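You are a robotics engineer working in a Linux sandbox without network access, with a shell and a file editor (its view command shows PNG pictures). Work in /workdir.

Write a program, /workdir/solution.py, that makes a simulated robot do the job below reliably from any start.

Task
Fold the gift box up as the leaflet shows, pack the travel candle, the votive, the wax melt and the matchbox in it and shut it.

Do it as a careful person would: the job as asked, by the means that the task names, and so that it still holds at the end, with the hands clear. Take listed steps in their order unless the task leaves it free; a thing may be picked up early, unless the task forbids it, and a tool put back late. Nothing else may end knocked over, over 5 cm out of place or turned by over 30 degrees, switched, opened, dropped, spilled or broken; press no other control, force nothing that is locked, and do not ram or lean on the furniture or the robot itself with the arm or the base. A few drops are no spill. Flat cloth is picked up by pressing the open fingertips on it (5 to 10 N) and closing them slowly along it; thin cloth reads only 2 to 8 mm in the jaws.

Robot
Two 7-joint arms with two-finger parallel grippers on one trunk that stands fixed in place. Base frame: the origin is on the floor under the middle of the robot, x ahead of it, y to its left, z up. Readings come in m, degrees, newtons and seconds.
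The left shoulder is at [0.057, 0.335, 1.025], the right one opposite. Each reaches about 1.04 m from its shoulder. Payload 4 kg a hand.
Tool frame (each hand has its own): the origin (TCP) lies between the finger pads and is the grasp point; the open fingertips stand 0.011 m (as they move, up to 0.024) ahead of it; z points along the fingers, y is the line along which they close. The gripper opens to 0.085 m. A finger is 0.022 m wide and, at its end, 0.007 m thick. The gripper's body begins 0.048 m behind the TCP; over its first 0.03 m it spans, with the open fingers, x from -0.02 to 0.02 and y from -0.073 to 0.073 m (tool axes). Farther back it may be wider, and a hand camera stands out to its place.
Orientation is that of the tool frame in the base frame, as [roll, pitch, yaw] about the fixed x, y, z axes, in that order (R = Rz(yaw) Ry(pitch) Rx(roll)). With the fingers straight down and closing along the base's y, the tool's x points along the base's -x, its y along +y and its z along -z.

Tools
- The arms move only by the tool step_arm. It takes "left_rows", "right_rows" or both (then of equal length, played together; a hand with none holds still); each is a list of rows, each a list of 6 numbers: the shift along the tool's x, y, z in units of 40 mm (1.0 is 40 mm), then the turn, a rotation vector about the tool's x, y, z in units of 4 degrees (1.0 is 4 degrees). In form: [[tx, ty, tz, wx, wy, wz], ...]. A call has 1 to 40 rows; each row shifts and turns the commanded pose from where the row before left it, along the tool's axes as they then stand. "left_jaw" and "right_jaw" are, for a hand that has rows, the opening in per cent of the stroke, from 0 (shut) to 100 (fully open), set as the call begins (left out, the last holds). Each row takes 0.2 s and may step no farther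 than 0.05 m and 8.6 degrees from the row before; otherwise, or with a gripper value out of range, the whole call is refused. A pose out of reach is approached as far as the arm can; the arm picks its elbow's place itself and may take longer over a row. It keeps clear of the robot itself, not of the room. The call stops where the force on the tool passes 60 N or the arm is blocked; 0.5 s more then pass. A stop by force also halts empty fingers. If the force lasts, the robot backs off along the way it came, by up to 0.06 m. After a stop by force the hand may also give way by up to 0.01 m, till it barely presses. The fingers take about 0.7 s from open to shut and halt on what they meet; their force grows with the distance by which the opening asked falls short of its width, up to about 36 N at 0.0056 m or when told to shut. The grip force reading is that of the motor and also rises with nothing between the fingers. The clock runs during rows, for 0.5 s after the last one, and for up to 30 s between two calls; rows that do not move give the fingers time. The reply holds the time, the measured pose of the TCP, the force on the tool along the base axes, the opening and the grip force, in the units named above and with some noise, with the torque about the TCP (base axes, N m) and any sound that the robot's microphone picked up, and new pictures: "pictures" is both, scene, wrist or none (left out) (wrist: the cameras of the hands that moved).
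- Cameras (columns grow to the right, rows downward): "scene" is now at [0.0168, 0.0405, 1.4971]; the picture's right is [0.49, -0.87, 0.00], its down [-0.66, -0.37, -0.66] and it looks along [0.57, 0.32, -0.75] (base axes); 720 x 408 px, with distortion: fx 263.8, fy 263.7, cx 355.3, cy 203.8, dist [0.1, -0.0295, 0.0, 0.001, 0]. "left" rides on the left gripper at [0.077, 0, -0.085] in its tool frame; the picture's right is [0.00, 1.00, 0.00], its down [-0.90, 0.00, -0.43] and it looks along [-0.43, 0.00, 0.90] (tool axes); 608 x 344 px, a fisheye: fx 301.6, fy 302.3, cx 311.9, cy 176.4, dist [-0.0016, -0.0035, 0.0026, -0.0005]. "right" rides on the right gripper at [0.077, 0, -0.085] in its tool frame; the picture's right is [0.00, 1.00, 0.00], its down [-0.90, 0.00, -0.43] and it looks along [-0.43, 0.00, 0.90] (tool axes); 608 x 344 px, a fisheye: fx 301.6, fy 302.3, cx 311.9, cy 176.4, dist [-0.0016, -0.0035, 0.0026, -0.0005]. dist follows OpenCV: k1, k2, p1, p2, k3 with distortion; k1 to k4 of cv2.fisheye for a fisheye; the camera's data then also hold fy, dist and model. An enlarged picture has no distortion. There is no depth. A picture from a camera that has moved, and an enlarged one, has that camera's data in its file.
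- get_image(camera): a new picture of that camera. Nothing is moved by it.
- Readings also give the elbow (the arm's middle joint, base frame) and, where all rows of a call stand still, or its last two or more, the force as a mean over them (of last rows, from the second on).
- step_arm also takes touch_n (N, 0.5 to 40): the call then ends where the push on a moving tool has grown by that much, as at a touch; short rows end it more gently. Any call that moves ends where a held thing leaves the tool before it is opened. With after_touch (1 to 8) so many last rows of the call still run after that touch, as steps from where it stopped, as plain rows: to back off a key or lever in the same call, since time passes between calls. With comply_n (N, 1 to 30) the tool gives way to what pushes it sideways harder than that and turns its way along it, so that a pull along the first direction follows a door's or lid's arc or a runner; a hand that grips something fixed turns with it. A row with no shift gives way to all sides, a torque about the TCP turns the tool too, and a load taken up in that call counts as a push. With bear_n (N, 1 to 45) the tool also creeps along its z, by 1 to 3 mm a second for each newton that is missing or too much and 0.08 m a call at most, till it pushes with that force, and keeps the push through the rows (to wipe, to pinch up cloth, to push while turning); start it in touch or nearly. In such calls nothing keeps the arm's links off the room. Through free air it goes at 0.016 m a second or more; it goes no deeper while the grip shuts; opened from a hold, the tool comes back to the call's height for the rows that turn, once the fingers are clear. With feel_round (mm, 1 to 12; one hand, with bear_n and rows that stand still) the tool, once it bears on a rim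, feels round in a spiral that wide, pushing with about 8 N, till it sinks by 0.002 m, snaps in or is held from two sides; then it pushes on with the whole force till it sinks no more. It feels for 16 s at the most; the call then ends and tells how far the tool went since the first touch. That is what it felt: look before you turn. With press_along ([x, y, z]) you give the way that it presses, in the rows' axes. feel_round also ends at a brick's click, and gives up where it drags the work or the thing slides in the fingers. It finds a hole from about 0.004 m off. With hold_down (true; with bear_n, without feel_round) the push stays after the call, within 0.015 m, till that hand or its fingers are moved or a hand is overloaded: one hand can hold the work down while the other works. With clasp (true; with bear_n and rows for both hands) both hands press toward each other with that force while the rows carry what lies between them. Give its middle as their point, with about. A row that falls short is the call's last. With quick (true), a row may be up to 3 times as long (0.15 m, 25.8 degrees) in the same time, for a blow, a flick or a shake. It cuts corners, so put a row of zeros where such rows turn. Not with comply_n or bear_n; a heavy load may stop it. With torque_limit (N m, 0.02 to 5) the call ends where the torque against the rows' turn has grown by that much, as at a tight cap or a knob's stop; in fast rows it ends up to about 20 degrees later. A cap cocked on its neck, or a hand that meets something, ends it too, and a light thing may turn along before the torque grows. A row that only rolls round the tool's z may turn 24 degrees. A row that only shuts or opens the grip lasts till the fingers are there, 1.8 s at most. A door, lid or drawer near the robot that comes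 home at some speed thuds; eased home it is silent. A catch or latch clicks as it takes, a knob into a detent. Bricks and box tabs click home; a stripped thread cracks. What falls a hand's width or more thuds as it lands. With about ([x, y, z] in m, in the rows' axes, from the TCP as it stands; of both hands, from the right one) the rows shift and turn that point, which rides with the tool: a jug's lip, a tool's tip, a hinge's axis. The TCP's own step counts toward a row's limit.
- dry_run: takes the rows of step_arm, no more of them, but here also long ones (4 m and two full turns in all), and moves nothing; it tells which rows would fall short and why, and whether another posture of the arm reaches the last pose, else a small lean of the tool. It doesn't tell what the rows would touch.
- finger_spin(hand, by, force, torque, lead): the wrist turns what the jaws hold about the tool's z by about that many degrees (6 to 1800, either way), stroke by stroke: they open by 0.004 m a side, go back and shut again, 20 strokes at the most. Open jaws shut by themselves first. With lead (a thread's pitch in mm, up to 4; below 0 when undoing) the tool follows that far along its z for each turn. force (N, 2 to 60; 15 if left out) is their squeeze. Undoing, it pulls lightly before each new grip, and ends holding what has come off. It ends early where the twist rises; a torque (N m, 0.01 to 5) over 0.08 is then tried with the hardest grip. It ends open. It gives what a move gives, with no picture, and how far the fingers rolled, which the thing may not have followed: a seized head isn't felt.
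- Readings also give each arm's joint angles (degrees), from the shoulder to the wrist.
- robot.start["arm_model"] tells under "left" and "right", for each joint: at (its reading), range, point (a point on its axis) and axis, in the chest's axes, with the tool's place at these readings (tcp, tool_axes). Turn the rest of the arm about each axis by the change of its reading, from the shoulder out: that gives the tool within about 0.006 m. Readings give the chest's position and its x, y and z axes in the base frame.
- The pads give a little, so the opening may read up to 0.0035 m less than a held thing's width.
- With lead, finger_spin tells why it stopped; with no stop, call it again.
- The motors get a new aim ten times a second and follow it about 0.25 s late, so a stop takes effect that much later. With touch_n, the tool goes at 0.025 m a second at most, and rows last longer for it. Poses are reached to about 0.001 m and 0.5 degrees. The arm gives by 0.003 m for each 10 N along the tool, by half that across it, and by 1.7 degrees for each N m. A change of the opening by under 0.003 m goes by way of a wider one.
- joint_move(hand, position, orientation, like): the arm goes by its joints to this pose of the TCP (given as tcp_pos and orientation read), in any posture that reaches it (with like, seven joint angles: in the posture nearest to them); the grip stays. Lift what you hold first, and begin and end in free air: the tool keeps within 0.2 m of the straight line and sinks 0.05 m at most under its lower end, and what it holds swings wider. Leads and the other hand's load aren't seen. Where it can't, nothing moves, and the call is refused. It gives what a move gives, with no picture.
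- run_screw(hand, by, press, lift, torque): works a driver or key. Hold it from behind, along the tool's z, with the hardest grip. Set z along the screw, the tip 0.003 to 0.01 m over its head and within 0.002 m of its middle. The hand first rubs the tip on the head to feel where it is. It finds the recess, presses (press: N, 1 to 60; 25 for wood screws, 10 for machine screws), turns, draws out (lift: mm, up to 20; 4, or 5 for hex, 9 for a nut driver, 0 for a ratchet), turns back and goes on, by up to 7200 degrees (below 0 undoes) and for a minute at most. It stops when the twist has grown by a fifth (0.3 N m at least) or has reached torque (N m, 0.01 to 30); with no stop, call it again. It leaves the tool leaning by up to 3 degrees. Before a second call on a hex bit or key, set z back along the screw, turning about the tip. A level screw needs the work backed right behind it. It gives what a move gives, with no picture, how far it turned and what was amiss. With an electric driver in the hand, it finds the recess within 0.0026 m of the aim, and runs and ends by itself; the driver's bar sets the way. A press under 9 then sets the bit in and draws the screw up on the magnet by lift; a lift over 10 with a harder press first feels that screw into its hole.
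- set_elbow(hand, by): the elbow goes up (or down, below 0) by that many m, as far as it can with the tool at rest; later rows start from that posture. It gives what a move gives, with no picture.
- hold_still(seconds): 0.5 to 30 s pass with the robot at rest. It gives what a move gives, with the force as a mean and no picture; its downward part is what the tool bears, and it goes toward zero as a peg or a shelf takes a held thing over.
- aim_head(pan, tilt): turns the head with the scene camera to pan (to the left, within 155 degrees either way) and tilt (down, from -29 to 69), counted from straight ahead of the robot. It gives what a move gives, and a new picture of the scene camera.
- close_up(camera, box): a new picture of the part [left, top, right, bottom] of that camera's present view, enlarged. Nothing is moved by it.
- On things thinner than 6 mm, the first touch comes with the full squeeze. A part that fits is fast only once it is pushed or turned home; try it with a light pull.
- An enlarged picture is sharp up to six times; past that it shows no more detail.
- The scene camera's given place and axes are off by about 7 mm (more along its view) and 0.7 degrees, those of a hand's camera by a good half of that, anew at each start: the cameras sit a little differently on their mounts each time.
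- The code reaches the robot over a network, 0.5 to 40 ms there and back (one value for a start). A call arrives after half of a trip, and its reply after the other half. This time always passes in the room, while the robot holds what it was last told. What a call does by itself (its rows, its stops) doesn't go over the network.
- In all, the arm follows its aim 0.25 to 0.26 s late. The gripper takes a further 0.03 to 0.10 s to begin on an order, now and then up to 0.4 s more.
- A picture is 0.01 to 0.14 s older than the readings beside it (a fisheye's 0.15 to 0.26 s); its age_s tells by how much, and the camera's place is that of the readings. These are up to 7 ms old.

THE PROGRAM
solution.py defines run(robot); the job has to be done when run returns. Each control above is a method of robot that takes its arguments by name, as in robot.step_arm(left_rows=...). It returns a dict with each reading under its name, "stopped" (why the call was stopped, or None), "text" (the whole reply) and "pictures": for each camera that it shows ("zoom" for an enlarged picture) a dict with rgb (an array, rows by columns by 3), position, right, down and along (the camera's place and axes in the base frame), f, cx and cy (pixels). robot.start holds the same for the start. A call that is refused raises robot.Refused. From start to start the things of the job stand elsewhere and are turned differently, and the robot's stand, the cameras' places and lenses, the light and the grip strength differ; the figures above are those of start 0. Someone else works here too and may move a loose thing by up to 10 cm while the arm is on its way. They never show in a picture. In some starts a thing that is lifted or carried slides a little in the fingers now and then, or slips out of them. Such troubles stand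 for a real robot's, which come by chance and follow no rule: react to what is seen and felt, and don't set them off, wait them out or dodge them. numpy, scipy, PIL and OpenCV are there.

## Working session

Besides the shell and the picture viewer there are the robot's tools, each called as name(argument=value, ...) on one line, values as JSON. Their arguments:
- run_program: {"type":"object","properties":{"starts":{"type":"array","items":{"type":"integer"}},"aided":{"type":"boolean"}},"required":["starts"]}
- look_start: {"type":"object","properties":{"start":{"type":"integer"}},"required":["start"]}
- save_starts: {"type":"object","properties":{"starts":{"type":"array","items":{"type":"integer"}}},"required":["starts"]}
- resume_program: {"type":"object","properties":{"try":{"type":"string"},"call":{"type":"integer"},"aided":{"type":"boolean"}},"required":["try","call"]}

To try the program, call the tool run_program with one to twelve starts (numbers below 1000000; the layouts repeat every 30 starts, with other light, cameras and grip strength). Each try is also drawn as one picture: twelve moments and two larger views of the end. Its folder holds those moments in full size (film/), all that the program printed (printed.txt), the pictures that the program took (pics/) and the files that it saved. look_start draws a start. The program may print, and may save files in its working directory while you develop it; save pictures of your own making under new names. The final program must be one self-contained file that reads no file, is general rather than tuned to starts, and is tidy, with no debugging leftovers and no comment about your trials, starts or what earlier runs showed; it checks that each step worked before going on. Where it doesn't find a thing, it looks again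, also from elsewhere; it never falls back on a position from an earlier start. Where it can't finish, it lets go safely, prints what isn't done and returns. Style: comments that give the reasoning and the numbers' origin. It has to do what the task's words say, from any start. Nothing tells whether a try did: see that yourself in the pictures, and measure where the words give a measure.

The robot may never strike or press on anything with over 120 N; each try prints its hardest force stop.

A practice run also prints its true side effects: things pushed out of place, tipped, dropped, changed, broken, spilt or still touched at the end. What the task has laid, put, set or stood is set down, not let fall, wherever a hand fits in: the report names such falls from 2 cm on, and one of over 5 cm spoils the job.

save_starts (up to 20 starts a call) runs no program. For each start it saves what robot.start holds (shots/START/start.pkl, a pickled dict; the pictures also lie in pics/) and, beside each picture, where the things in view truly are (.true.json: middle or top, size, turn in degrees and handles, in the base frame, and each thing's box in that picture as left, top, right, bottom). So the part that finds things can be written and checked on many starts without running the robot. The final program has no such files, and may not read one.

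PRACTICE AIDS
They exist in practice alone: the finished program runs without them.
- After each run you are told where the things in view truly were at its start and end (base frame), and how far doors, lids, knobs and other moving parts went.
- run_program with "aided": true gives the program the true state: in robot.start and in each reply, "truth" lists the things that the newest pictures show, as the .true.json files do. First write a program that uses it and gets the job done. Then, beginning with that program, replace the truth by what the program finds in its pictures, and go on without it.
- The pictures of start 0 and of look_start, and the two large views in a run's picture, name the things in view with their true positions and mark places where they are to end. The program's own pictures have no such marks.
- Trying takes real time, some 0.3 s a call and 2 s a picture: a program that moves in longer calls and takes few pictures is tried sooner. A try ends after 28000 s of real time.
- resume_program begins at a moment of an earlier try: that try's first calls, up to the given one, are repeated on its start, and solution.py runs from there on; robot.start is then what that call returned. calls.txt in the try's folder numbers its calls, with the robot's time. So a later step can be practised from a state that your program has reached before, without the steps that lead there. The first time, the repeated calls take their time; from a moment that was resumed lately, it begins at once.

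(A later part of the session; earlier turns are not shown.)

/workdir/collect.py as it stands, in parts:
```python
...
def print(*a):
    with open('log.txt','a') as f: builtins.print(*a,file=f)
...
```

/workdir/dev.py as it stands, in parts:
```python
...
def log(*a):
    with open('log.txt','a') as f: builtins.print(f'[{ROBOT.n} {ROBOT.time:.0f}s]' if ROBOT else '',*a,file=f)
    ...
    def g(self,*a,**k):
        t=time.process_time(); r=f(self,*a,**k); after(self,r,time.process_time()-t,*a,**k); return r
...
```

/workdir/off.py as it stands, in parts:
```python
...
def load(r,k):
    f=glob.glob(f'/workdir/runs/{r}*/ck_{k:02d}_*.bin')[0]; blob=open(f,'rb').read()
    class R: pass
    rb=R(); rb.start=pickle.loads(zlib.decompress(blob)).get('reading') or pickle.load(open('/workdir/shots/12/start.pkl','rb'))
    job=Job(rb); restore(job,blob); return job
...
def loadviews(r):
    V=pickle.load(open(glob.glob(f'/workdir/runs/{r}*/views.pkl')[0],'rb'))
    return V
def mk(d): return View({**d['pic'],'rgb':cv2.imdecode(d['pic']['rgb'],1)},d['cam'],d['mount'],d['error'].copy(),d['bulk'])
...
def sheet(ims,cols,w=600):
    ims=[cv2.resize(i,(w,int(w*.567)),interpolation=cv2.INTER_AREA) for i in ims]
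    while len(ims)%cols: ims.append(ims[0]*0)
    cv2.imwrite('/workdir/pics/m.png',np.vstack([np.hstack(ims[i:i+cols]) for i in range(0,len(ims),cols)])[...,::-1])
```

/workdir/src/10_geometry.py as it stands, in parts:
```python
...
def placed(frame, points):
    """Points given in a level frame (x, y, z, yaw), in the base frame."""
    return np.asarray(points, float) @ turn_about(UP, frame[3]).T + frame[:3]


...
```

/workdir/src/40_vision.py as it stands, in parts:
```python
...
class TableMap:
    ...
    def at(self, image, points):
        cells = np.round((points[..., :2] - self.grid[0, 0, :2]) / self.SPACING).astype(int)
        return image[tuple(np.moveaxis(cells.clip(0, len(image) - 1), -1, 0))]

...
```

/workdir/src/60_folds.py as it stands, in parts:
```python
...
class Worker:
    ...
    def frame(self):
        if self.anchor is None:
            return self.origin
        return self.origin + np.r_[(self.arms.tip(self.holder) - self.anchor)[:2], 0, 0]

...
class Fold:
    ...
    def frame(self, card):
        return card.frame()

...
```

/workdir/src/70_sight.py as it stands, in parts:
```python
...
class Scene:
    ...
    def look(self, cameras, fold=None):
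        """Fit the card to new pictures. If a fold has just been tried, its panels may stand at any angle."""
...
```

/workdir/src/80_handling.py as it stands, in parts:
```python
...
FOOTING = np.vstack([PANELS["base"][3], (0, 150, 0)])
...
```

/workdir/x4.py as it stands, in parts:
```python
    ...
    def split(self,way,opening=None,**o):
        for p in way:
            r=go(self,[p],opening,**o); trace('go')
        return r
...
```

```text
truly, at the start (base frame, m): gift box middle [0.588, -0.02, 0.741], turned -30.0 degrees; travel candle middle [0.457, 0.084, 0.753], turned 18.0 degrees; gift box inside top [0.589, -0.018, 0.743], turned -30.0 degrees; votive middle [0.724, -0.155, 0.754], turned 119.0 degrees; wax melt middle [0.505, 0.18, 0.749], turned -128.0 degrees; matchbox middle [0.874, -0.099, 0.748], turned -166.0 degrees; gift box left lid wing middle [0.599, 0.159, 0.741], turned to 0.0 degrees (shut 90.0, open 0.0); gift box inner wall middle [0.527, -0.127, 0.741], turned to 0.0 degrees (shut 90.0, open 0.0); gift box left back ear middle [0.551, 0.094, 0.741], turned to 0.0 degrees (shut 90.0, open 0.0); gift box wall top middle [0.537, -0.109, 0.741], turned to 0.0 degrees (shut 90.0, open 0.0); gift box front wall middle [0.548, -0.091, 0.741], turned to -0.0 degrees (shut 90.0, open 0.0); gift box right front ear middle [0.625, -0.135, 0.741], turned to 0.0 degrees (shut 90.0, open 0.0); gift box left side middle [0.511, 0.024, 0.741], turned to 0.0 degrees (shut 90.0, open 0.0); gift box lid middle [0.667, 0.118, 0.741], turned to -0.0 degrees (shut 90.0, open 0.0); gift box left front ear middle [0.471, -0.047, 0.741], turned to 0.0 degrees (shut 90.0, open 0.0); gift box back wall middle [0.629, 0.051, 0.741], turned to -0.0 degrees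 (shut 90.0, open 0.0)
truly, at the end (base frame, m): gift box middle [0.55, -0.048, 0.741], turned 13.0 degrees; travel candle middle [0.516, -0.027, 0.756], turned -74.0 degrees; gift box inside top [0.55, -0.046, 0.743], turned 13.0 degrees; votive middle [0.579, -0.014, 0.757], turned 41.0 degrees; wax melt middle [0.529, -0.075, 0.752], turned 159.0 degrees; matchbox middle [0.874, -0.099, 0.748], turned -166.0 degrees; gift box wall top middle [0.564, -0.107, 0.777], turned to 78.6 degrees (shut 90.0, open 0.0); gift box inner wall middle [0.563, -0.104, 0.761], turned to 99.9 degrees (shut 90.0, open 0.0); gift box left side middle [0.48, -0.064, 0.759], turned to 87.9 degrees (shut 90.0, open 0.0); gift box front wall middle [0.565, -0.111, 0.759], turned to 89.2 degrees (shut 90.0, open 0.0); gift box left lid wing middle [0.462, 0.04, 0.826], turned to 92.2 degrees (shut 90.0, open 0.0); gift box left back ear middle [0.486, -0.001, 0.759], turned to 91.2 degrees (shut 90.0, open 0.0); gift box lid flap middle [0.521, 0.082, 0.882], turned to 60.3 degrees (shut 90.0, open 0.0); gift box lid middle [0.525, 0.065, 0.818], turned to 23.5 degrees (shut 90.0, open 0.0); gift box right side middle [0.621, -0.032, 0.759], turned to 87.9 degrees (shut 90.0, open 0.0); gift box right lid wing middle [0.592, 0.07, 0.826], turned to 91.6 degrees (shut 90.0, open 0.0)
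truly, parts that move: gift box left lid wing turns from 90 (shut) to 0 (open) degrees: 0 at the start, 0 to 172 on the way, 92.2 at the end; gift box inner wall turns from 90 (shut) to 0 (open) degrees: 0 at the start, 0 to 123 on the way, 99.9 at the end; gift box left back ear turns from 90 (shut) to 0 (open) degrees: 0 at the start, -78.9 to 172.1 on the way, 91.2 at the end; gift box wall top turns from 90 (shut) to 0 (open) degrees: 0 at the start, 0 to 81.2 on the way, 78.6 at the end; gift box front wall turns from 90 (shut) to 0 (open) degrees: -0 at the start, -0 to 90.8 on the way, 89.2 at the end; gift box right front ear turns from 90 (shut) to 0 (open) degrees: 0 at the start, -78.8 to 172 on the way, 89.4 at the end; gift box left side turns from 90 (shut) to 0 (open) degrees: 0 at the start, 0 to 161.4 on the way, 87.9 at the end; gift box lid turns from 90 (shut) to 0 (open) degrees: -0 at the start, -0 to 80.8 on the way, 23.5 at the end

start 76: the program ran to its end; ended at 905 s after 548 calls; force stops 0; side effects: gift on the floor; gb tin on the floor; gb melt on the floor; gb votive on the floor; gb matches on the floor; picture: runs/075_start76/film.png
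truly, at the start (base frame, m): gift box middle [0.456, -0.417, 0.741], turned 96.0 degrees; travel candle middle [0.476, -0.083, 0.753], turned -140.0 degrees; gift box inside top [0.454, -0.418, 0.743], turned 96.0 degrees; votive middle [0.431, -0.673, 0.754], turned -178.0 degrees; wax melt middle [0.511, -0.242, 0.749], turned 7.0 degrees; matchbox middle [0.509, -0.615, 0.748], turned 134.0 degrees; gift box left side middle [0.466, -0.506, 0.741], turned to 0.0 degrees (shut 90.0, open 0.0); gift box left front ear middle [0.547, -0.497, 0.741], turned to 0.0 degrees (shut 90.0, open 0.0); gift box left back ear middle [0.385, -0.515, 0.741], turned to 0.0 degrees (shut 90.0, open 0.0); gift box front wall middle [0.537, -0.409, 0.741], turned to -0.0 degrees (shut 90.0, open 0.0); gift box wall top middle [0.558, -0.406, 0.741], turned to -0.0 degrees (shut 90.0, open 0.0); gift box inner wall middle [0.578, -0.404, 0.741], turned to -0.0 degrees (shut 90.0, open 0.0); gift box back wall middle [0.375, -0.426, 0.741], turned to -0.0 degrees (shut 90.0, open 0.0); gift box left lid wing middle [0.305, -0.514, 0.741], turned to 0.0 degrees (shut 90.0, open 0.0); leaflet middle [0.768, -0.452, 0.873], turned -91.0 degrees; heart note shelf middle [0.478, -0.793, 0.748], turned 0.0 degrees
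truly, at the end (base frame, m): gift box middle [0.436, 0.191, 0.064], turned -74.0 degrees; travel candle middle [0.373, 0.307, 0.013], turned 130.0 degrees; gift box inside top [0.434, 0.191, 0.064], turned -74.0 degrees; votive middle [0.859, -0.025, 0.02], turned -132.0 degrees; matchbox middle [0.27, 0.007, 0.031], turned 37.0 degrees
truly, parts that move: gift box left side turns from 90 (shut) to 0 (open) degrees: 0 at the start, 0 to 161.8 on the way, 88.7 at the end; gift box left front ear turns from 90 (shut) to 0 (open) degrees: 0 at the start, -78.9 to 172 on the way, 89.4 at the end; gift box left back ear turns from 90 (shut) to 0 (open) degrees: 0 at the start, -78.9 to 172 on the way, 91 at the end; gift box front wall turns from 90 (shut) to 0 (open) degrees: -0 at the start, -0 to 90.8 on the way, 89.1 at the end; gift box wall top turns from 90 (shut) to 0 (open) degrees: -0 at the start, -0 to 89.9 on the way, 87.6 at the end; gift box inner wall turns from 90 (shut) to 0 (open) degrees: -0 at the start, -0 to 121.2 on the way, 91.2 at the end; gift box back wall turns from 90 (shut) to 0 (open) degrees: -0 at the start, -0.1 to 90.8 on the way, 40.8 at the end; gift box left lid wing turns from 90 (shut) to 0 (open) degrees: 0 at the start, 0 to 172 on the way, 92.2 at the end

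start 77: the program ran to its end; ended at 363 s after 212 calls; force stops 1, the hardest at 66 N; side effects: none; picture: runs/075_start77/film.png
truly, at the start (base frame, m): gift box middle [0.409, 0.017, 0.741], turned -69.0 degrees; travel candle middle [0.409, 0.199, 0.753], turned -79.0 degrees; gift box inside top [0.411, 0.018, 0.743], turned -69.0 degrees; votive middle [0.297, -0.184, 0.754], turned 134.0 degrees; wax melt middle [0.322, 0.184, 0.749], turned 105.0 degrees; matchbox middle [0.447, -0.235, 0.748], turned -9.0 degrees; gift box left lid wing middle [0.53, 0.149, 0.741], turned to 0.0 degrees (shut 90.0, open 0.0); gift box left back ear middle [0.453, 0.129, 0.741], turned to 0.0 degrees (shut 90.0, open 0.0); gift box lid middle [0.557, 0.074, 0.741], turned to -0.0 degrees (shut 90.0, open 0.0); gift box back wall middle [0.485, 0.047, 0.741], turned to -0.0 degrees (shut 90.0, open 0.0); gift box lid flap middle [0.624, 0.1, 0.741], turned to 0.0 degrees (shut 90.0, open 0.0); gift box right side middle [0.441, -0.066, 0.741], turned to 0.0 degrees (shut 90.0, open 0.0); gift box left side middle [0.377, 0.1, 0.741], turned to 0.0 degrees (shut 90.0, open 0.0); gift box right back ear middle [0.517, -0.037, 0.741], turned to 0.0 degrees (shut 90.0, open 0.0); gift box right front ear middle [0.365, -0.095, 0.741], turned to 0.0 degrees (shut 90.0, open 0.0); gift box right lid wing middle [0.588, 0.001, 0.741], turned to 0.0 degrees (shut 90.0, open 0.0)
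truly, at the end (base frame, m): gift box middle [0.406, 0.01, 0.742], turned -66.0 degrees; travel candle middle [0.409, 0.199, 0.753], turned -79.0 degrees; gift box inside top [0.407, 0.011, 0.743], turned -66.0 degrees; votive middle [0.297, -0.184, 0.754], turned 134.0 degrees; wax melt middle [0.503, 0.227, 0.749], turned 105.0 degrees; matchbox middle [0.447, -0.235, 0.748], turned -9.0 degrees; gift box inner wall middle [0.34, -0.019, 0.784], turned to 70.3 degrees (shut 90.0, open 0.0); gift box wall top middle [0.327, -0.025, 0.772], turned to 30.4 degrees (shut 90.0, open 0.0); gift box right back ear middle [0.482, -0.014, 0.761], turned to 91.0 degrees (shut 90.0, open 0.0); gift box right front ear middle [0.37, -0.062, 0.761], turned to 87.8 degrees (shut 90.0, open 0.0); gift box front wall middle [0.337, -0.02, 0.755], turned to 51.3 degrees (shut 90.0, open 0.0); gift box right side middle [0.435, -0.057, 0.759], turned to 84.9 degrees (shut 90.0, open 0.0); gift box left back ear middle [0.44, 0.083, 0.76], turned to 90.4 degrees (shut 90.0, open 0.0); gift box left front ear middle [0.329, 0.033, 0.76], turned to 87.8 degrees (shut 90.0, open 0.0); gift box back wall middle [0.481, 0.043, 0.742], turned to -0.3 degrees (shut 90.0, open 0.0); gift box left side middle [0.377, 0.077, 0.759], turned to 86.0 degrees (shut 90.0, open 0.0)
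truly, parts that move: gift box left lid wing turns from 90 (shut) to 0 (open) degrees: 0 at the start, 0 to 0 on the way, 0 at the end; gift box left back ear turns from 90 (shut) to 0 (open) degrees: 0 at the start, -78.9 to 172 on the way, 90.4 at the end; gift box lid turns from 90 (shut) to 0 (open) degrees: -0 at the start, -0.1 to -0 on the way, -0.1 at the end; gift box back wall turns from 90 (shut) to 0 (open) degrees: -0 at the start, -0.3 to 5.9 on the way, -0.3 at the end; gift box lid flap turns from 90 (shut) to 0 (open) degrees: 0 at the start, 0 to 0 on the way, -0 at the end; gift box right side turns from 90 (shut) to 0 (open) degrees: 0 at the start, 0 to 161.4 on the way, 84.9 at the end; gift box left side turns from 90 (shut) to 0 (open) degrees: 0 at the start, 0 to 161.9 on the way, 86 at the end; gift box right back ear turns from 90 (shut) to 0 (open) degrees: 0 at the start, -78.9 to 172 on the way, 91 at the end

start 78: the program ran to its end; ended at 989 s after 593 calls; force stops 0; side effects: none; picture: runs/075_start78/film.png
truly, at the start (base frame, m): gift box middle [0.624, 0.099, 0.741], turned -28.0 degrees; travel candle middle [0.6, 0.36, 0.753], turned -156.0 degrees; gift box inside top [0.625, 0.1, 0.743], turned -28.0 degrees; votive middle [0.789, 0.029, 0.754], turned -91.0 degrees; wax melt middle [0.49, 0.232, 0.749], turned -79.0 degrees; matchbox middle [0.89, 0.102, 0.748], turned 21.0 degrees; gift box left lid wing middle [0.63, 0.278, 0.741], turned to 0.0 degrees (shut 90.0, open 0.0); gift box left back ear middle [0.584, 0.212, 0.741], turned to 0.0 degrees (shut 90.0, open 0.0); gift box inner wall middle [0.566, -0.01, 0.741], turned to 0.0 degrees (shut 90.0, open 0.0); gift box wall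 top middle [0.576, 0.008, 0.741], turned to 0.0 degrees (shut 90.0, open 0.0); gift box left front ear middle [0.507, 0.068, 0.741], turned to 0.0 degrees (shut 90.0, open 0.0); gift box front wall middle [0.585, 0.027, 0.741], turned to -0.0 degrees (shut 90.0, open 0.0); gift box left side middle [0.546, 0.141, 0.741], turned to 0.0 degrees (shut 90.0, open 0.0); gift box lid flap middle [0.733, 0.302, 0.741], turned to 0.0 degrees (shut 90.0, open 0.0); gift box lid middle [0.699, 0.238, 0.741], turned to -0.0 degrees (shut 90.0, open 0.0); gift box right front ear middle [0.664, -0.016, 0.741], turned to 0.0 degrees (shut 90.0, open 0.0)
truly, at the end (base frame, m): gift box middle [0.546, 0.23, 0.741], turned -171.0 degrees; gift box inside top [0.546, 0.228, 0.743], turned -171.0 degrees; gift box lid middle [0.547, 0.224, 0.775], turned to 94.3 degrees (shut 90.0, open 0.0); gift box wall top middle [0.536, 0.29, 0.776], turned to 92.9 degrees (shut 90.0, open 0.0); gift box front wall middle [0.536, 0.293, 0.759], turned to 89.1 degrees (shut 90.0, open 0.0); gift box inner wall middle [0.537, 0.286, 0.759], turned to 86.0 degrees (shut 90.0, open 0.0); gift box lid flap middle [0.537, 0.282, 0.759], turned to 85.1 degrees (shut 90.0, open 0.0); gift box left front ear middle [0.586, 0.298, 0.759], turned to 89.4 degrees (shut 90.0, open 0.0); gift box back wall middle [0.556, 0.166, 0.759], turned to 87.6 degrees (shut 90.0, open 0.0); gift box left lid wing middle [0.612, 0.236, 0.762], turned to 91.8 degrees (shut 90.0, open 0.0); gift box right lid wing middle [0.481, 0.215, 0.762], turned to 92.1 degrees (shut 90.0, open 0.0); gift box right back ear middle [0.504, 0.162, 0.759], turned to 90.3 degrees (shut 90.0, open 0.0); gift box left side middle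 [0.617, 0.241, 0.759], turned to 89.2 degrees (shut 90.0, open 0.0); gift box right side middle [0.475, 0.218, 0.759], turned to 89.2 degrees (shut 90.0, open 0.0); leaflet middle [0.836, 0.443, 0.873], turned -50.0 degrees
truly, parts that move: gift box left lid wing turns from 90 (shut) to 0 (open) degrees: 0 at the start, 0 to 172 on the way, 91.8 at the end; gift box left back ear turns from 90 (shut) to 0 (open) degrees: 0 at the start, -78.9 to 172 on the way, 90.4 at the end; gift box inner wall turns from 90 (shut) to 0 (open) degrees: 0 at the start, 0 to 109 on the way, 86 at the end; gift box wall top turns from 90 (shut) to 0 (open) degrees: 0 at the start, 0 to 96.9 on the way, 92.9 at the end; gift box left front ear turns from 90 (shut) to 0 (open) degrees: 0 at the start, -78.9 to 172 on the way, 89.4 at the end; gift box front wall turns from 90 (shut) to 0 (open) degrees: -0 at the start, -0.2 to 89.9 on the way, 89.1 at the end; gift box left side turns from 90 (shut) to 0 (open) degrees: 0 at the start, 0 to 161.2 on the way, 89.2 at the end; gift box lid flap turns from 90 (shut) to 0 (open) degrees: 0 at the start, 0 to 119 on the way, 85.1 at the end

start 80: the program ran to its end; ended at 830 s after 518 calls; force stops 0; side effects: none; picture: runs/075_start80/film.png
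truly, at the start (base frame, m): gift box middle [0.454, -0.021, 0.741], turned -104.0 degrees; travel candle middle [0.554, 0.129, 0.753], turned 101.0 degrees; gift box inside top [0.456, -0.022, 0.743], turned -104.0 degrees; votive middle [0.426, -0.219, 0.754], turned -17.0 degrees; wax melt middle [0.379, 0.236, 0.749], turned -16.0 degrees; matchbox middle [0.606, -0.232, 0.748], turned -59.0 degrees; gift box right back ear middle [0.512, -0.126, 0.741], turned to 0.0 degrees (shut 90.0, open 0.0); gift box left side middle [0.475, 0.066, 0.741], turned to 0.0 degrees (shut 90.0, open 0.0); gift box left back ear middle [0.554, 0.046, 0.741], turned to 0.0 degrees (shut 90.0, open 0.0); gift box right lid wing middle [0.592, -0.136, 0.741], turned to 0.0 degrees (shut 90.0, open 0.0); gift box right side middle [0.433, -0.108, 0.741], turned to 0.0 degrees (shut 90.0, open 0.0); gift box left front ear middle [0.395, 0.084, 0.741], turned to 0.0 degrees (shut 90.0, open 0.0); gift box left lid wing middle [0.629, 0.019, 0.741], turned to 0.0 degrees (shut 90.0, open 0.0); gift box back wall middle [0.534, -0.04, 0.741], turned to -0.0 degrees (shut 90.0, open 0.0); gift box right front ear middle [0.354, -0.088, 0.741], turned to 0.0 degrees (shut 90.0, open 0.0); gift box lid middle [0.608, -0.058, 0.741], turned to -0.0 degrees (shut 90.0, open 0.0)
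truly, at the end (base frame, m): gift box middle [0.445, 0.058, 0.741], turned -165.0 degrees; gift box inside top [0.445, 0.056, 0.743], turned -165.0 degrees; gift box wall top middle [0.429, 0.117, 0.776], turned to 92.2 degrees (shut 90.0, open 0.0); gift box lid middle [0.447, 0.051, 0.776], turned to 94.9 degrees (shut 90.0, open 0.0); gift box left front ear middle [0.477, 0.13, 0.759], turned to 89.4 degrees (shut 90.0, open 0.0); gift box lid flap middle [0.431, 0.109, 0.762], turned to 83.9 degrees (shut 90.0, open 0.0); gift box front wall middle [0.428, 0.12, 0.759], turned to 89.1 degrees (shut 90.0, open 0.0); gift box inner wall middle [0.43, 0.113, 0.759], turned to 86.7 degrees (shut 90.0, open 0.0); gift box back wall middle [0.462, -0.005, 0.759], turned to 85.9 degrees (shut 90.0, open 0.0); gift box left lid wing middle [0.51, 0.071, 0.763], turned to 91.8 degrees (shut 90.0, open 0.0); gift box right lid wing middle [0.382, 0.035, 0.763], turned to 92.5 degrees (shut 90.0, open 0.0); gift box left side middle [0.514, 0.077, 0.759], turned to 89.3 degrees (shut 90.0, open 0.0); gift box right side middle [0.376, 0.039, 0.759], turned to 89.2 degrees (shut 90.0, open 0.0); leaflet middle [0.801, -0.093, 0.873], turned -92.0 degrees
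truly, parts that move: gift box right back ear turns from 90 (shut) to 0 (open) degrees: 0 at the start, -78.9 to 172 on the way, 90 at the end; gift box left side turns from 90 (shut) to 0 (open) degrees: 0 at the start, 0 to 161.8 on the way, 89.3 at the end; gift box left back ear turns from 90 (shut) to 0 (open) degrees: 0 at the start, -78.9 to 172 on the way, 90.1 at the end; gift box right lid wing turns from 90 (shut) to 0 (open) degrees: 0 at the start, 0 to 172 on the way, 92.5 at the end; gift box right side turns from 90 (shut) to 0 (open) degrees: 0 at the start, 0 to 161.8 on the way, 89.2 at the end; gift box left front ear turns from 90 (shut) to 0 (open) degrees: 0 at the start, -78.9 to 172 on the way, 89.4 at the end; gift box left lid wing turns from 90 (shut) to 0 (open) degrees: 0 at the start, 0 to 172 on the way, 91.8 at the end; gift box back wall turns from 90 (shut) to 0 (open) degrees: -0 at the start, -0.1 to 90.8 on the way, 85.9 at the end

start 81: the program ran to its end; ended at 827 s after 537 calls; force stops 0; side effects: none; picture: runs/075_start81/film.png
truly, at the start (base frame, m): gift box middle [0.409, 0.006, 0.741], turned -106.0 degrees; travel candle middle [0.415, 0.31, 0.753], turned -98.0 degrees; gift box inside top [0.411, 0.006, 0.743], turned -106.0 degrees; votive middle [0.319, -0.151, 0.754], turned -151.0 degrees; wax melt middle [0.568, 0.146, 0.749], turned -34.0 degrees; matchbox middle [0.492, -0.265, 0.748], turned 69.0 degrees; gift box right back ear middle [0.462, -0.102, 0.741], turned to 0.0 degrees (shut 90.0, open 0.0); gift box right side middle [0.384, -0.08, 0.741], turned to 0.0 degrees (shut 90.0, open 0.0); gift box right lid wing middle [0.541, -0.115, 0.741], turned to 0.0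 degrees (shut 90.0, open 0.0); gift box left side middle [0.434, 0.092, 0.741], turned to 0.0 degrees (shut 90.0, open 0.0); gift box left back ear middle [0.512, 0.069, 0.741], turned to 0.0 degrees (shut 90.0, open 0.0); gift box back wall middle [0.488, -0.017, 0.741], turned to -0.0 degrees (shut 90.0, open 0.0); gift box right front ear middle [0.306, -0.056, 0.741], turned to 0.0 degrees (shut 90.0, open 0.0); gift box left front ear middle [0.355, 0.114, 0.741], turned to 0.0 degrees (shut 90.0, open 0.0); gift box lid middle [0.561, -0.038, 0.741], turned to -0.0 degrees (shut 90.0, open 0.0); gift box left lid wing middle [0.586, 0.038, 0.741], turned to 0.0 degrees (shut 90.0, open 0.0)
truly, at the end (base frame, m): gift box middle [0.424, 0.113, 0.741], turned -163.0 degrees; gift box inside top [0.424, 0.111, 0.743], turned -163.0 degrees; gift box wall top middle [0.406, 0.171, 0.776], turned to 91.4 degrees (shut 90.0, open 0.0); gift box lid middle [0.426, 0.107, 0.775], turned to 93.7 degrees (shut 90.0, open 0.0); gift box left front ear middle [0.454, 0.186, 0.759], turned to 89.4 degrees (shut 90.0, open 0.0); gift box front wall middle [0.405, 0.174, 0.759], turned to 89.1 degrees (shut 90.0, open 0.0); gift box lid flap middle [0.408, 0.163, 0.76], turned to 85.8 degrees (shut 90.0, open 0.0); gift box inner wall middle [0.407, 0.167, 0.759], turned to 87.4 degrees (shut 90.0, open 0.0); gift box back wall middle [0.443, 0.051, 0.759], turned to 88.0 degrees (shut 90.0, open 0.0); gift box right lid wing middle [0.361, 0.089, 0.762], turned to 91.9 degrees (shut 90.0, open 0.0); gift box left lid wing middle [0.489, 0.128, 0.762], turned to 92.7 degrees (shut 90.0, open 0.0); gift box right side middle [0.355, 0.092, 0.759], turned to 89.1 degrees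 (shut 90.0, open 0.0); gift box left side middle [0.493, 0.133, 0.759], turned to 89.1 degrees (shut 90.0, open 0.0); leaflet middle [0.759, -0.093, 0.873], turned -87.0 degrees
truly, parts that move: gift box right back ear turns from 90 (shut) to 0 (open) degrees: 0 at the start, -78.9 to 172 on the way, 90.2 at the end; gift box right side turns from 90 (shut) to 0 (open) degrees: 0 at the start, 0 to 161.9 on the way, 89.1 at the end; gift box right lid wing turns from 90 (shut) to 0 (open) degrees: 0 at the start, 0 to 172 on the way, 91.9 at the end; gift box left side turns from 90 (shut) to 0 (open) degrees: 0 at the start, 0 to 161.7 on the way, 89.1 at the end; gift box left back ear turns from 90 (shut) to 0 (open) degrees: 0 at the start, -78.9 to 172 on the way, 90.4 at the end; gift box back wall turns from 90 (shut) to 0 (open) degrees: -0 at the start, -0.2 to 90.9 on the way, 88 at the end; gift box right front ear turns from 90 (shut) to 0 (open) degrees: 0 at the start, -78.9 to 172 on the way, 89.4 at the end; gift box left front ear turns from 90 (shut) to 0 (open) degrees: 0 at the start, -78.9 to 172 on the way, 89.4 at the end
```

```bash
cd /workdir; ./O 65 68 69 70 71 73 74 76 77 78 80 81
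```

```text
075_start65 0:50 1:46 2:36 3:34 4:48 5:46 6:106s 7:53 8:27 9:34 10:41 11:42 12:52 13:30 14:31 15:34 16:44*? 17:37 DONE
075_start68 0:48 1:27 2:36 3:32 4:49 5:110s 6:78 7:51 8:30 9:37 10:32 11:69s 12:53 13:42 14:0*** ["FAILED Failed('could not move the votive aside') set_aside:1801 < pack:1864 < pack_next:2107 < attempt:2163 < run:2289"]
075_start69 0:48 1:47 2:36 3:114s 4:66 5:39 6:148* 7:110s 8:33 9:43 10:46 11:37 12:45 13:23 14:25 15:26 16:40* 17:34 DONE
075_start70 0:48 1:24 2:41 3:125s 4:57 5:55 6:112 7:55 8:30 9:36 10:42 11:107s 12:50 13:23 14:69*** ["FAILED Failed('could not move the votive aside') set_aside:1801 < pack:1864 < pack_next:2107 < attempt:2163 < run:2289"]
075_start71 0:54 1:25 2:37 3:51 4:49 5:45 6:181*** ["FAILED Failed('the card did not stay folded') fold_next:2157 < attempt:2163 < run:2289"]
075_start73 0:44 1:26 2:41 3:63 4:49 5:126s 6:82 7:54 8:34 9:38 10:34 11:104s 12:43 13:24 14:40* 15:38* 16:20 ["FAILED Blocked('a pose was out of reach') move:746 < go:756 < pick:1734 < set_aside:1787 < pack:1864 < pack_next:2107 < attempt:2163 < run:2289"]
075_start74 0:47 1:25 2:38 3:73 4:54 5:125s 6:92 7:85 8:27 9:36 10:43 11:61 12:39 13:25 14:32 15:27 16:0*** ["FAILED Failed('could not move the matchbox aside') set_aside:1801 < pack:1864 < pack_next:2107 < attempt:2163 < run:2289"]
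075_start76 0:46 1:26 2:38 3:129s 4:61 5:39 6:89 7:86s 8:29 9:35 10:69 11:41 12:42 13:30 14:28 15:24 16:32 17:56 DONE
075_start77 0:50 1:32 2:45 3:65 4:38 5:51 6:75*! ["FAILED Failed('found no free way for the arms') travel:949 < press_home:1324 < work:1314 < fold_next:2146 < attempt:2163 < run:2289"]
075_start78 0:47 1:27 2:36 3:119s 4:39 5:68 6:151s! 7:52 8:39 9:50 10:34 11:70s 12:52 13:36 14:45* 15:40* 16:44* 17:37 DONE
075_start80 0:53 1:28 2:38 3:32 4:49 5:62 6:168s 7:52 8:29 9:36 10:41 11:42 12:39 13:23 14:27 15:20 16:52* 17:36 DONE
075_start81 0:52 1:51 2:37 3:32 4:46 5:48 6:126s 7:75 8:35 9:35 10:80 11:34 12:47 13:23 14:22 15:20 16:25 17:36 DONE
```

```bash
cd /workdir; ./L 76 17 v | cut -c1-150 | head -24; for s in 68 70 73 74; do ./L $s 13 | grep "pick\|FAIL\|reach\|find_ag" | cut -c1-150 | tail -6; done; grep -h "seat" runs/075*/log.txt | cut -c1-120; grep -h "lies" runs/075*/log.txt | grep -c None
```

```text
/workdir/runs/075_start76
[507 844s] STEP 17 fold_next shut the lid
[509 851s] set_elbow left
[512 851s] look3 preview 0.86 at [384 -5 201] err [1.7 0.3] 0.5 front=89 top=86 inner=92 back=40 lid=23 flap=59 LS=92/89 LW=92 LFE=89 LBE=91 RS=87 RW=
[518 857s] look1 0.06 at [387 -3 204] err [-122.8 -157.2] 81.9 base=0/-149 front=89 top=86 inner=92 back=40 lid=22 flap=59 LS=92/89 LW=92 LFE=89 LBE=9
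[518 857s] hold 1.9s worker right cam 180 margin 8 holder [-20.9 -69.2 4.4] [4.7 31.6 111.5] [0.5 1.3 0.8]
[531 877s] seat [-19 -63 -8.6] moved [-25 -50.4 38] true [114.8 -91.1 -8.9]
[546 900s] look3 0.01 at [383 -6 201] err [-121.5 -163.6] 84.5 base=0/-149 front=89 top=86 inner=92 back=96/41 lid=93/24 flap=85/60 LS=92/89 LW=92 LFE
[546 900s] ALL DONE
[398 674s] pick travel candle left ([459.9, 354.3, 739.6], [0.1, 0.7], [0, 0, -150] 46.9
[412 694s] pick votive left None 53.1
[412 694s] pick votive left None 53.1
[412 694s] pick votive left None 53.1
[412 694s] pick votive left None 53.1
[412 694s] FAILED Failed('could not move the votive aside' set_aside:1801 < pack:1864 < pack_next:2107 < attempt:2163 < run:2289
[437 793s] pick travel candle left ([605.4, 381.7, 739.5], [-0.4, -0.7], [0, 0, 135] 47.9
[456 819s] pick votive left ([888.1, -82 , 739.5], [1.9, 1], [-36.4, 21 , -30] 40.0
[467 835s] pick votive left ([888.9, -82 , 739.5], [1.1, 2], [-36.4, 21 , -30] 40.0
[478 851s] pick votive left ([888.6, -82.8, 739.5], [0.4, -0.2], [-36.4, 21 , -30] 39.8
[489 867s] pick votive left ([888.1, -84.9, 739.5], [-0.1, -0.1], [-36.4, 21 , -30] 40.0
[493 874s] FAILED Failed('could not move the votive aside' set_aside:1801 < pack:1864 < pack_next:2107 < attempt:2163 < run:2289
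[482 812s] pick wax melt left ([303.8, 270.3, 739.9], [1.2, 4.7], [15, 26, 60] 42.6
[494 829s] pick wax melt left ([393.5, 242.4, 739.9], [0.5, 2.6], [0, 0, 60] 42.8
[511 848s] left hand out of reach, approached as far as the arm can: row 5 (row 5: the arm would meet the other arm; short by 0.004 m and 0.0 degrees
[520 855s] left hand out of reach, approached as far as the arm can: row 3 (row 3: the arm would meet the other arm; short by 0.011 m and 0.0 degrees
[528 860s] left hand out of reach, approached as far as the arm can: row 3 (row 3: the arm would meet the other arm; short by 0.009 m and 0.0 degrees
[528 860s] FAILED Blocked('a pose was out of reach' move:746 < go:756 < pick:1734 < set_aside:1787 < pack:1864 < pack_next:2107 < attempt:2163 < run:2
[462 815s] pick wax melt left ([575.2, 260.5, 739.7], [-1.2, 0.5], [0, 0, -0] 43.5
[474 829s] pick matchbox left None 48.9
[474 829s] pick matchbox left None 48.9
[474 829s] pick matchbox left None 48.9
[474 829s] pick matchbox left None 48.9
[474 829s] FAILED Failed('could not move the matchbox aside' set_aside:1801 < pack:1864 < pack_next:2107 < attempt:2163 < run:2289
[467 766s]   seat [-25.4 -63.   37.6] moved [-25.  -62.1  38. ] true [-24.5 -64.6  37.1]
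[574 936s]   seat [-25.9 -63.   38.4] moved [-25.  -62.3  38. ] true [-25.1 -63.8  37.9]
[531 877s]   seat [-19.  -63.   -8.6] moved [-25.  -50.4  38. ] true [114.8 -91.1  -8.9]
[575 962s]   seat [-25.3 -63.   37.8] moved [-25. -63.  38.] true [-25.3 -62.4  37.4]
[500 803s]   seat [-25.  -63.   38.1] moved [-25.  -61.4  38. ] true [-25.6 -63.3  37.7]
[519 800s]   seat [-22.7 -63.   38.3] moved [-25.  -62.6  38. ] true [-21.8 -61.9  38. ]
0
```

```bash
cd /workdir; for s in 71 77 78 69; do ./L $s 6 | sed '/STEP 7/,$d' | grep -v "preview" | sed 's/LS=.*//' | cut -c1-170 | head -14; done
```

```text
/workdir/runs/075_start71
[161 261s] STEP 6 fold_next fold the front wall over and lock it
[174 284s] hold 2.7s worker right cam (-90, -180 margin 11 holder [-8.6 31.3 8] [26.8 24.4 1.8] [0.4 -0.8 21.6]
[186 317s] STOP stopped in row 6 (right hand: the held thing left the tool; the commanded pose is now the measured one
[197 327s] look3 0.81 at [408 -31 243] err [-1.6 2.2] -0.6 front=48 top=40/18 inner=13/52 
[210 342s] hold 2.2s worker right cam (-90, -180 margin 11 holder [-8.9 29.9 7.8] [27 24 2.4] [-0.8 -0.1 22.5]
[214 355s] STOP stopped in row 6 (right hand: the held thing left the tool; the commanded pose is now the measured one
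[225 365s] look3 0.80 at [406 -28 242] err [-1 2] 0.6 front=49 top=39/19 inner=11/56 
[238 380s] hold 2.6s worker right cam (-90, -180 margin 11 holder [-7.8 32.5 7.6] [26.6 24.3 2.4] [1.1 -0.7 21.4]
[252 403s] look3 0.77 at [403 -26 242] err [-1.1 2.5] 0.2 front=50 top=37/20 inner=10/67 
[265 419s] hold 3.0s worker right cam (-90, -180 margin 11 holder [-7.9 29.2 7.6] [27.2 24 1.8] [0.5 0.7 21.9]
[279 442s] look3 0.78 at [399 -22 241] err [-1.6 2.5] 0.0 front=51 top=36/23 inner=9/69 
[279 442s] FAILED Failed('the card did not stay folded' fold_next:2157 < attempt:2163 < run:2289
/workdir/runs/075_start77
[161 281s] STEP 6 fold_next fold the front wall over and lock it
[173 296s] hold 2.1s worker left cam (-90, 0 margin 8 holder [8.9 29.6 8.2] [24.4 -26.5 -7.4] [-0.5 0.9 22.3]
[181 316s] STOP stopped in row 30 (left hand: the force on the tool passed its limit at 66 N (the readings are from after the stop; the commanded pose is now the me
[186 319s] look3 0.97 at [407 14 292] err [-0.1 0.1] -0.4 front=49 top=47/23 inner=5/31 
[197 331s] hold 2.5s worker left cam (-90, 0 margin -9 holder [12.4 28.4 8.7] [32.1 -16.8 -37.5] [-0.1 -0.8 22.3]
[208 356s] FAILED Failed('found no free way for the arms' travel:949 < press_home:1324 < work:1314 < fold_next:2146 < attempt:2163 < run:2289
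/workdir/runs/075_start78
[190 336s] STEP 6 fold_next fold the front wall over and lock it
[190 336s] stageplan 10.7s goal [575 200 739.6 195] [10, 16, 14, 16, 16, 11, 16, 16]
[200 360s] pick travel candle left ([479.4, 375.7, 739.6], [-0.4, 0.3], [13 , 7.5, 30] 47.9
[203 365s] set_down travel candle [455 395 739.6] high 2.0
[212 377s] pick wax melt right ([391 , 229.6, 739.6], [4 , -0.6], [0, 0, -15] 43.1
[215 382s] set_down wax melt [335 260 739.6] high 1.0
[221 392s] look2 0.99 at [560 142 346] err [-1.1 1.3] 0.1 
[230 408s] look2 0.99 at [572 199 195] err [0.1 -0.1] 0.4 
[239 421s] hold 14.1s worker left cam (-90, -180 margin 10 holder [-0 26.8 8.5] [14.8 -32.6 -45.3] [0.7 0.3 18.2]
[251 453s] STOP stopped in row 5 (left hand: the held thing left the tool; the commanded pose is now the measured one
[263 478s] heard: click, click
[265 482s] STOP stopped in row 7 (right hand: the arm was blocked; the commanded pose is now the measured one
[271 487s] look3 0.97 at [573 198 195] err [0.5 -1.4] -0.7 front=86/89 top=87/93 inner=92/86 
/workdir/runs/075_start69
[201 350s] STEP 6 fold_next fold the front wall over and lock it
[208 361s] pick travel candle left ([459.4, 274.7, 739.5], [-2.4, 0.3], [3.9, -14.5, 105] 47.5
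[211 366s] set_down travel candle [455 290 739.5] high 2.2
[225 390s] hold 1.4s worker left cam (-90, -180 margin 14 holder [14.1 27.3 7.4] [3.7 -35.8 -134.3] [1.3 0.1 20.7]
[237 422s] STOP stopped in row 5 (left hand: the held thing left the tool; the commanded pose is now the measured one
[238 423s] STOP stopped in row 2 (left hand: the held thing left the tool; the commanded pose is now the measured one
[249 434s] look3 0.74 at [484 68 196] err [1.6 -0.3] 0.0 front=50 top=54/32 inner=11/39 
[260 448s] hold 1.1s worker left cam (-90, -180 margin 13 holder [12.4 27.9 7.7] [3.7 -36 -134.2] [0.7 0.3 21.3]
[264 459s] STOP stopped in row 4 (left hand: the held thing left the tool; the commanded pose is now the measured one
[277 491s] heard: click, click
[285 498s] look3 0.87 at [482 70 196] err [-1.5 1.6] 0.0 front=88 top=87/90 inner=92/89 
```

```bash
cd /workdir; cat > t76.py <<'E'
exec(open('/workdir/off.py').read())
ims=[]
V=loadviews('075_start76')
ims+=[np.array(mk(d).picture['rgb']) for d in V if 510<=d['n']<=518]
V=loadviews('075_start77')
ims+=[np.array(mk(d).picture['rgb']) for d in V if 184<=d['n']<=186][::2]
V=loadviews('075_start71')
ims+=[np.array(mk(d).picture['rgb']) for d in V if 195<=d['n']<=197][1:]
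print(len(ims))
sheet(ims[:9],3,520)
E
python3 t76.py; sed -n 508,519p runs/075_start76/calls.txt | tr '\n' ';'; ./F 63 2>/dev/null | head -3; grep -h " T[8532] " runs/073_start63/log.txt runs/073_start85/log.txt| cut -c1-150
```

```text
9
508 849.8 s step_arm;509 850.6 s set_elbow;510 850.6 s get_image;511 850.7 s get_image;512 850.8 s close_up;513 851.8 s step_arm;514 852.8 s step_arm;515 854.9 s step_arm;516 856.8 s step_arm;517 856.9 s get_image;518 857.1 s close_up;519 859.3 s step_arm;/workdir/runs/073_start63
T8 L[1.9 -29.9 7.5]F[0 3 4] w0.0 g18 f90 t98 i55
T5 L[1.5 -47.8 19.6]F[-2 -3 4] w34.6 g1 f90 t80 i43
[179 305s] T8 L[  1.9 -29.9   7.5]F[0. 3. 4.] R[13.6 25.3  6.9]F[-0.  2. 29.] w0.0,0.0 g18 front=90 top=98 inner=55 box [-1.   3.2] -0.1
[183 317s] T5 L[  1.5 -47.8  19.6]F[-2. -3.  4.] R[13.6 25.1  6.9]F[-0.  1. 28.] w34.6,0.0 g1 front=90 top=80 inner=43 box [-1.   3.2] -0.1
[186 319s] T3 L[  0.9 -51.4   6.4]F[-1.  0.  1.] R[13.6 25.   6.9]F[-0.  2. 29.] w29.4,0.0 g2 front=88 top=96 inner=48 box [-1.   3.2] -0.1
[190 322s] T3 L[  2.3 -54.4   2.5]F[1. 2. 4.] R[13.6 25.1  6.9]F[-0.  2. 28.] w22.9,0.0 g8 front=88 top=95 inner=62 box [-1.   3.2] -0.1
[192 325s] T2 L[  2.3 -61.4   2.9]F[1. 1. 3.] R[13.6 24.7  6.9]F[-0.  1. 28.] w9.3,0.0 g17 front=90 top=71 inner=109 box [-1.   3.2] -0.1
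[188 324s] T8 L[  0.3 -27.7   5.8]F[-1.  4.  2.] R[11.9 25.3  6.9]F[ 0.  1. 28.] w0.0,0.1 g20 front=86 top=70 inner=74 box [0.1 2.3] -0.3
[192 336s] T5 L[  0.8 -49.1  18.6]F[ 0. -0.  3.] R[12.  25.4  7. ]F[ 0.  0. 28.] w34.1,0.1 g0 front=90 top=65 inner=61 box [0.8 1.1] 0.7
[194 338s] T3 L[  0.  -52.8   3. ]F[ 0. -1.  1.] R[12.  25.4  7. ]F[ 0.  1. 28.] w30.4,0.1 g5 front=86 top=54 inner=86 box [0.8 1.1] 0.7
[197 341s] T3 L[  0.2 -53.5   2.6]F[0. 2. 6.] R[12.3 26.4  7. ]F[-0.  1. 28.] w23.6,0.1 g10 front=88 top=36 inner=113 box [0.5 0.1] 0.7
[199 344s] T2 L[  0.3 -60.2   2.5]F[-1.  1.  4.] R[12.3 26.4  7. ]F[ 0.  1. 28.] w10.1,0.1 g14 front=91 top=57 inner=121 box [0.5 0.1] 0.7
```

View /workdir/pics/m.png

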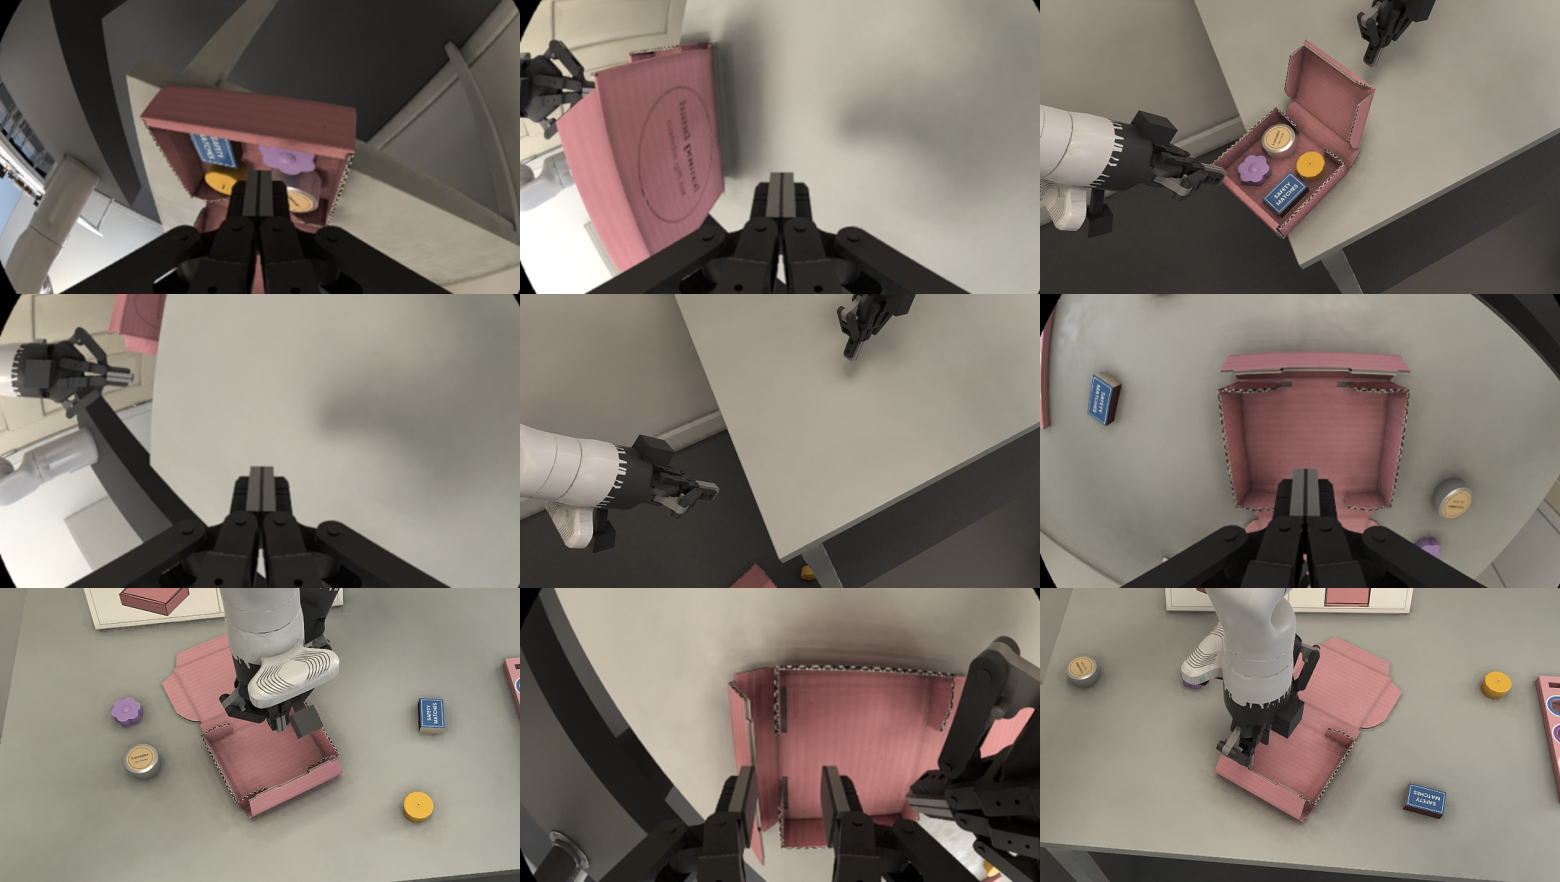

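```bash
cd /workdir; ./L 76 0 v | grep "STEP\|stageplan\|look[23] [01]" | sed 's/ err.*//;s/STEP \([0-9]*\).*/S\1/;s/\[[0-9]* [0-9]*s\] *//;s/look. //' | tr '\n' ';' | cut -c1-1500; cat > t76.py <<'E'
exec(open('/workdir/off.py').read())
job=load('075_start76',17); g=job.scene.ground
print(); print(g.at(g.room,placed(job.scene.card.frame(),FOOTING)))
E
python3 t76.py
```

```text
S0;S1;S2;0.84 at [454 -407 97];S3;stageplan 93.8s goal [450 -225 739.7 345] [7, 16, 15, 10, -100, 16, -100, 16, 16, -100, -46];0.95 at [454 -409 97];0.95 at [447 -223 344];0.92 at [445 -219 344];S4;0.96 at [442 -216 344];S5;0.99 at [442 -216 343];S6;0.98 at [443 -217 343];S7;stageplan 0.9s goal [425 -75 739.7 195] [16, 16, 16, 16, 16, 16, 15];0.99 at [445 -217 343];0.91 at [430 -76 195];0.95 at [430 -74 195];S8;0.98 at [430 -71 195];S9;0.88 at [428 -68 196];S10;0.93 at [392 -12 201];S11;0.97 at [386 -12 201];S12;0.84 at [381 -8 202];S13;0.87 at [383 -8 202];S14;0.92 at [384 -8 202];S15;0.95 at [384 -7 202];S16;0.94 at [384 -6 202];S17;0.01 at [383 -6 201];

[  0.  90.  60.   0. 165.]
```

```bash
cd /workdir; python3 - <<'E'
import glob,re
sh={1:[],2:[],3:[]}
for f in sorted(glob.glob('runs/07[35]*/log.txt')):
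    s=open(f).read()
    for n,v in re.findall(r'look(\d)(?: preview)? (\d\.\d\d)',s): sh[int(n)].append(float(v))
    s=s[s.index('STEP 6'):].split('STEP 7')[0]
    at=re.findall(r'preview \S+ at \[\s*(\S+)\s+(\S+)\s+(\S+)\s*\]',s); h=re.findall(r'worker (\w+) cam \((.*?)\) margin (\S+)',s)
    print(f[5:16],at[0],h[0],'tries',len(h),'ok' if 'FAILED' not in s else 'FAIL')
for k in sh: print(k,len(sh[k]),sorted(sh[k])[:14])
E
```

```text
073_start63 ('474.', '51.', '195.') ('left', '-90, -180', '12') tries 1 ok
073_start66 ('555.', '151.', '195.') ('left', '-90, -180', '9') tries 1 ok
073_start67 ('399.', '-124.', '180.') ('left', '-90, -180', '16') tries 1 ok
073_start75 ('473.', '-224.', '345.') ('right', '-90, 0', '14') tries 1 ok
073_start79 ('543.', '146.', '195.') ('left', '-90, -180', '16') tries 1 ok
073_start82 ('531.', '48.', '195.') ('left', '-90, -180', '14') tries 1 ok
073_start84 ('400.', '-225.', '0.') ('right', '-90, 0', '8') tries 1 ok
073_start85 ('518.', '94.', '195.') ('left', '-90, -180', '15') tries 1 ok
075_start65 ('454.', '-51.', '346.') ('right', '-90, 0', '9') tries 1 ok
075_start68 ('520.', '129.', '195.') ('left', '-90, -180', '0') tries 1 ok
075_start69 ('486.', '73.', '196.') ('left', '-90, -180', '14') tries 2 ok
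075_start70 ('543.', '96.', '195.') ('left', '-90, -180', '16') tries 1 ok
075_start71 ('411.', '-33.', '242.') ('right', '-90, -180', '11') tries 4 FAIL
075_start73 ('524.', '183.', '210.') ('left', '-90, -180', '12') tries 1 ok
075_start74 ('553.', '-47.', '14.') ('right', '-90, 0', '16') tries 1 ok
075_start76 ('442.', '-217.', '343.') ('right', '-90, 0', '6') tries 1 ok
075_start77 ('404.', '13.', '293.') ('left', '-90, 0', '8') tries 2 FAIL
075_start78 ('572.', '199.', '195.') ('left', '-90, -180', '10') tries 1 ok
075_start80 ('454.', '51.', '195.') ('left', '-90, -180', '8') tries 1 ok
075_start81 ('453.', '50.', '195.') ('left', '-90, -180', '8') tries 1 ok
1 234 [0.06, 0.65, 0.72, 0.76, 0.78, 0.8, 0.82, 0.83, 0.85, 0.85, 0.85, 0.86, 0.86, 0.86]
2 115 [0.77, 0.78, 0.8, 0.8, 0.81, 0.81, 0.82, 0.83, 0.85, 0.85, 0.86, 0.86, 0.87, 0.87]
3 467 [0.01, 0.69, 0.74, 0.74, 0.74, 0.74, 0.75, 0.76, 0.77, 0.77, 0.77, 0.77, 0.78, 0.78]
```

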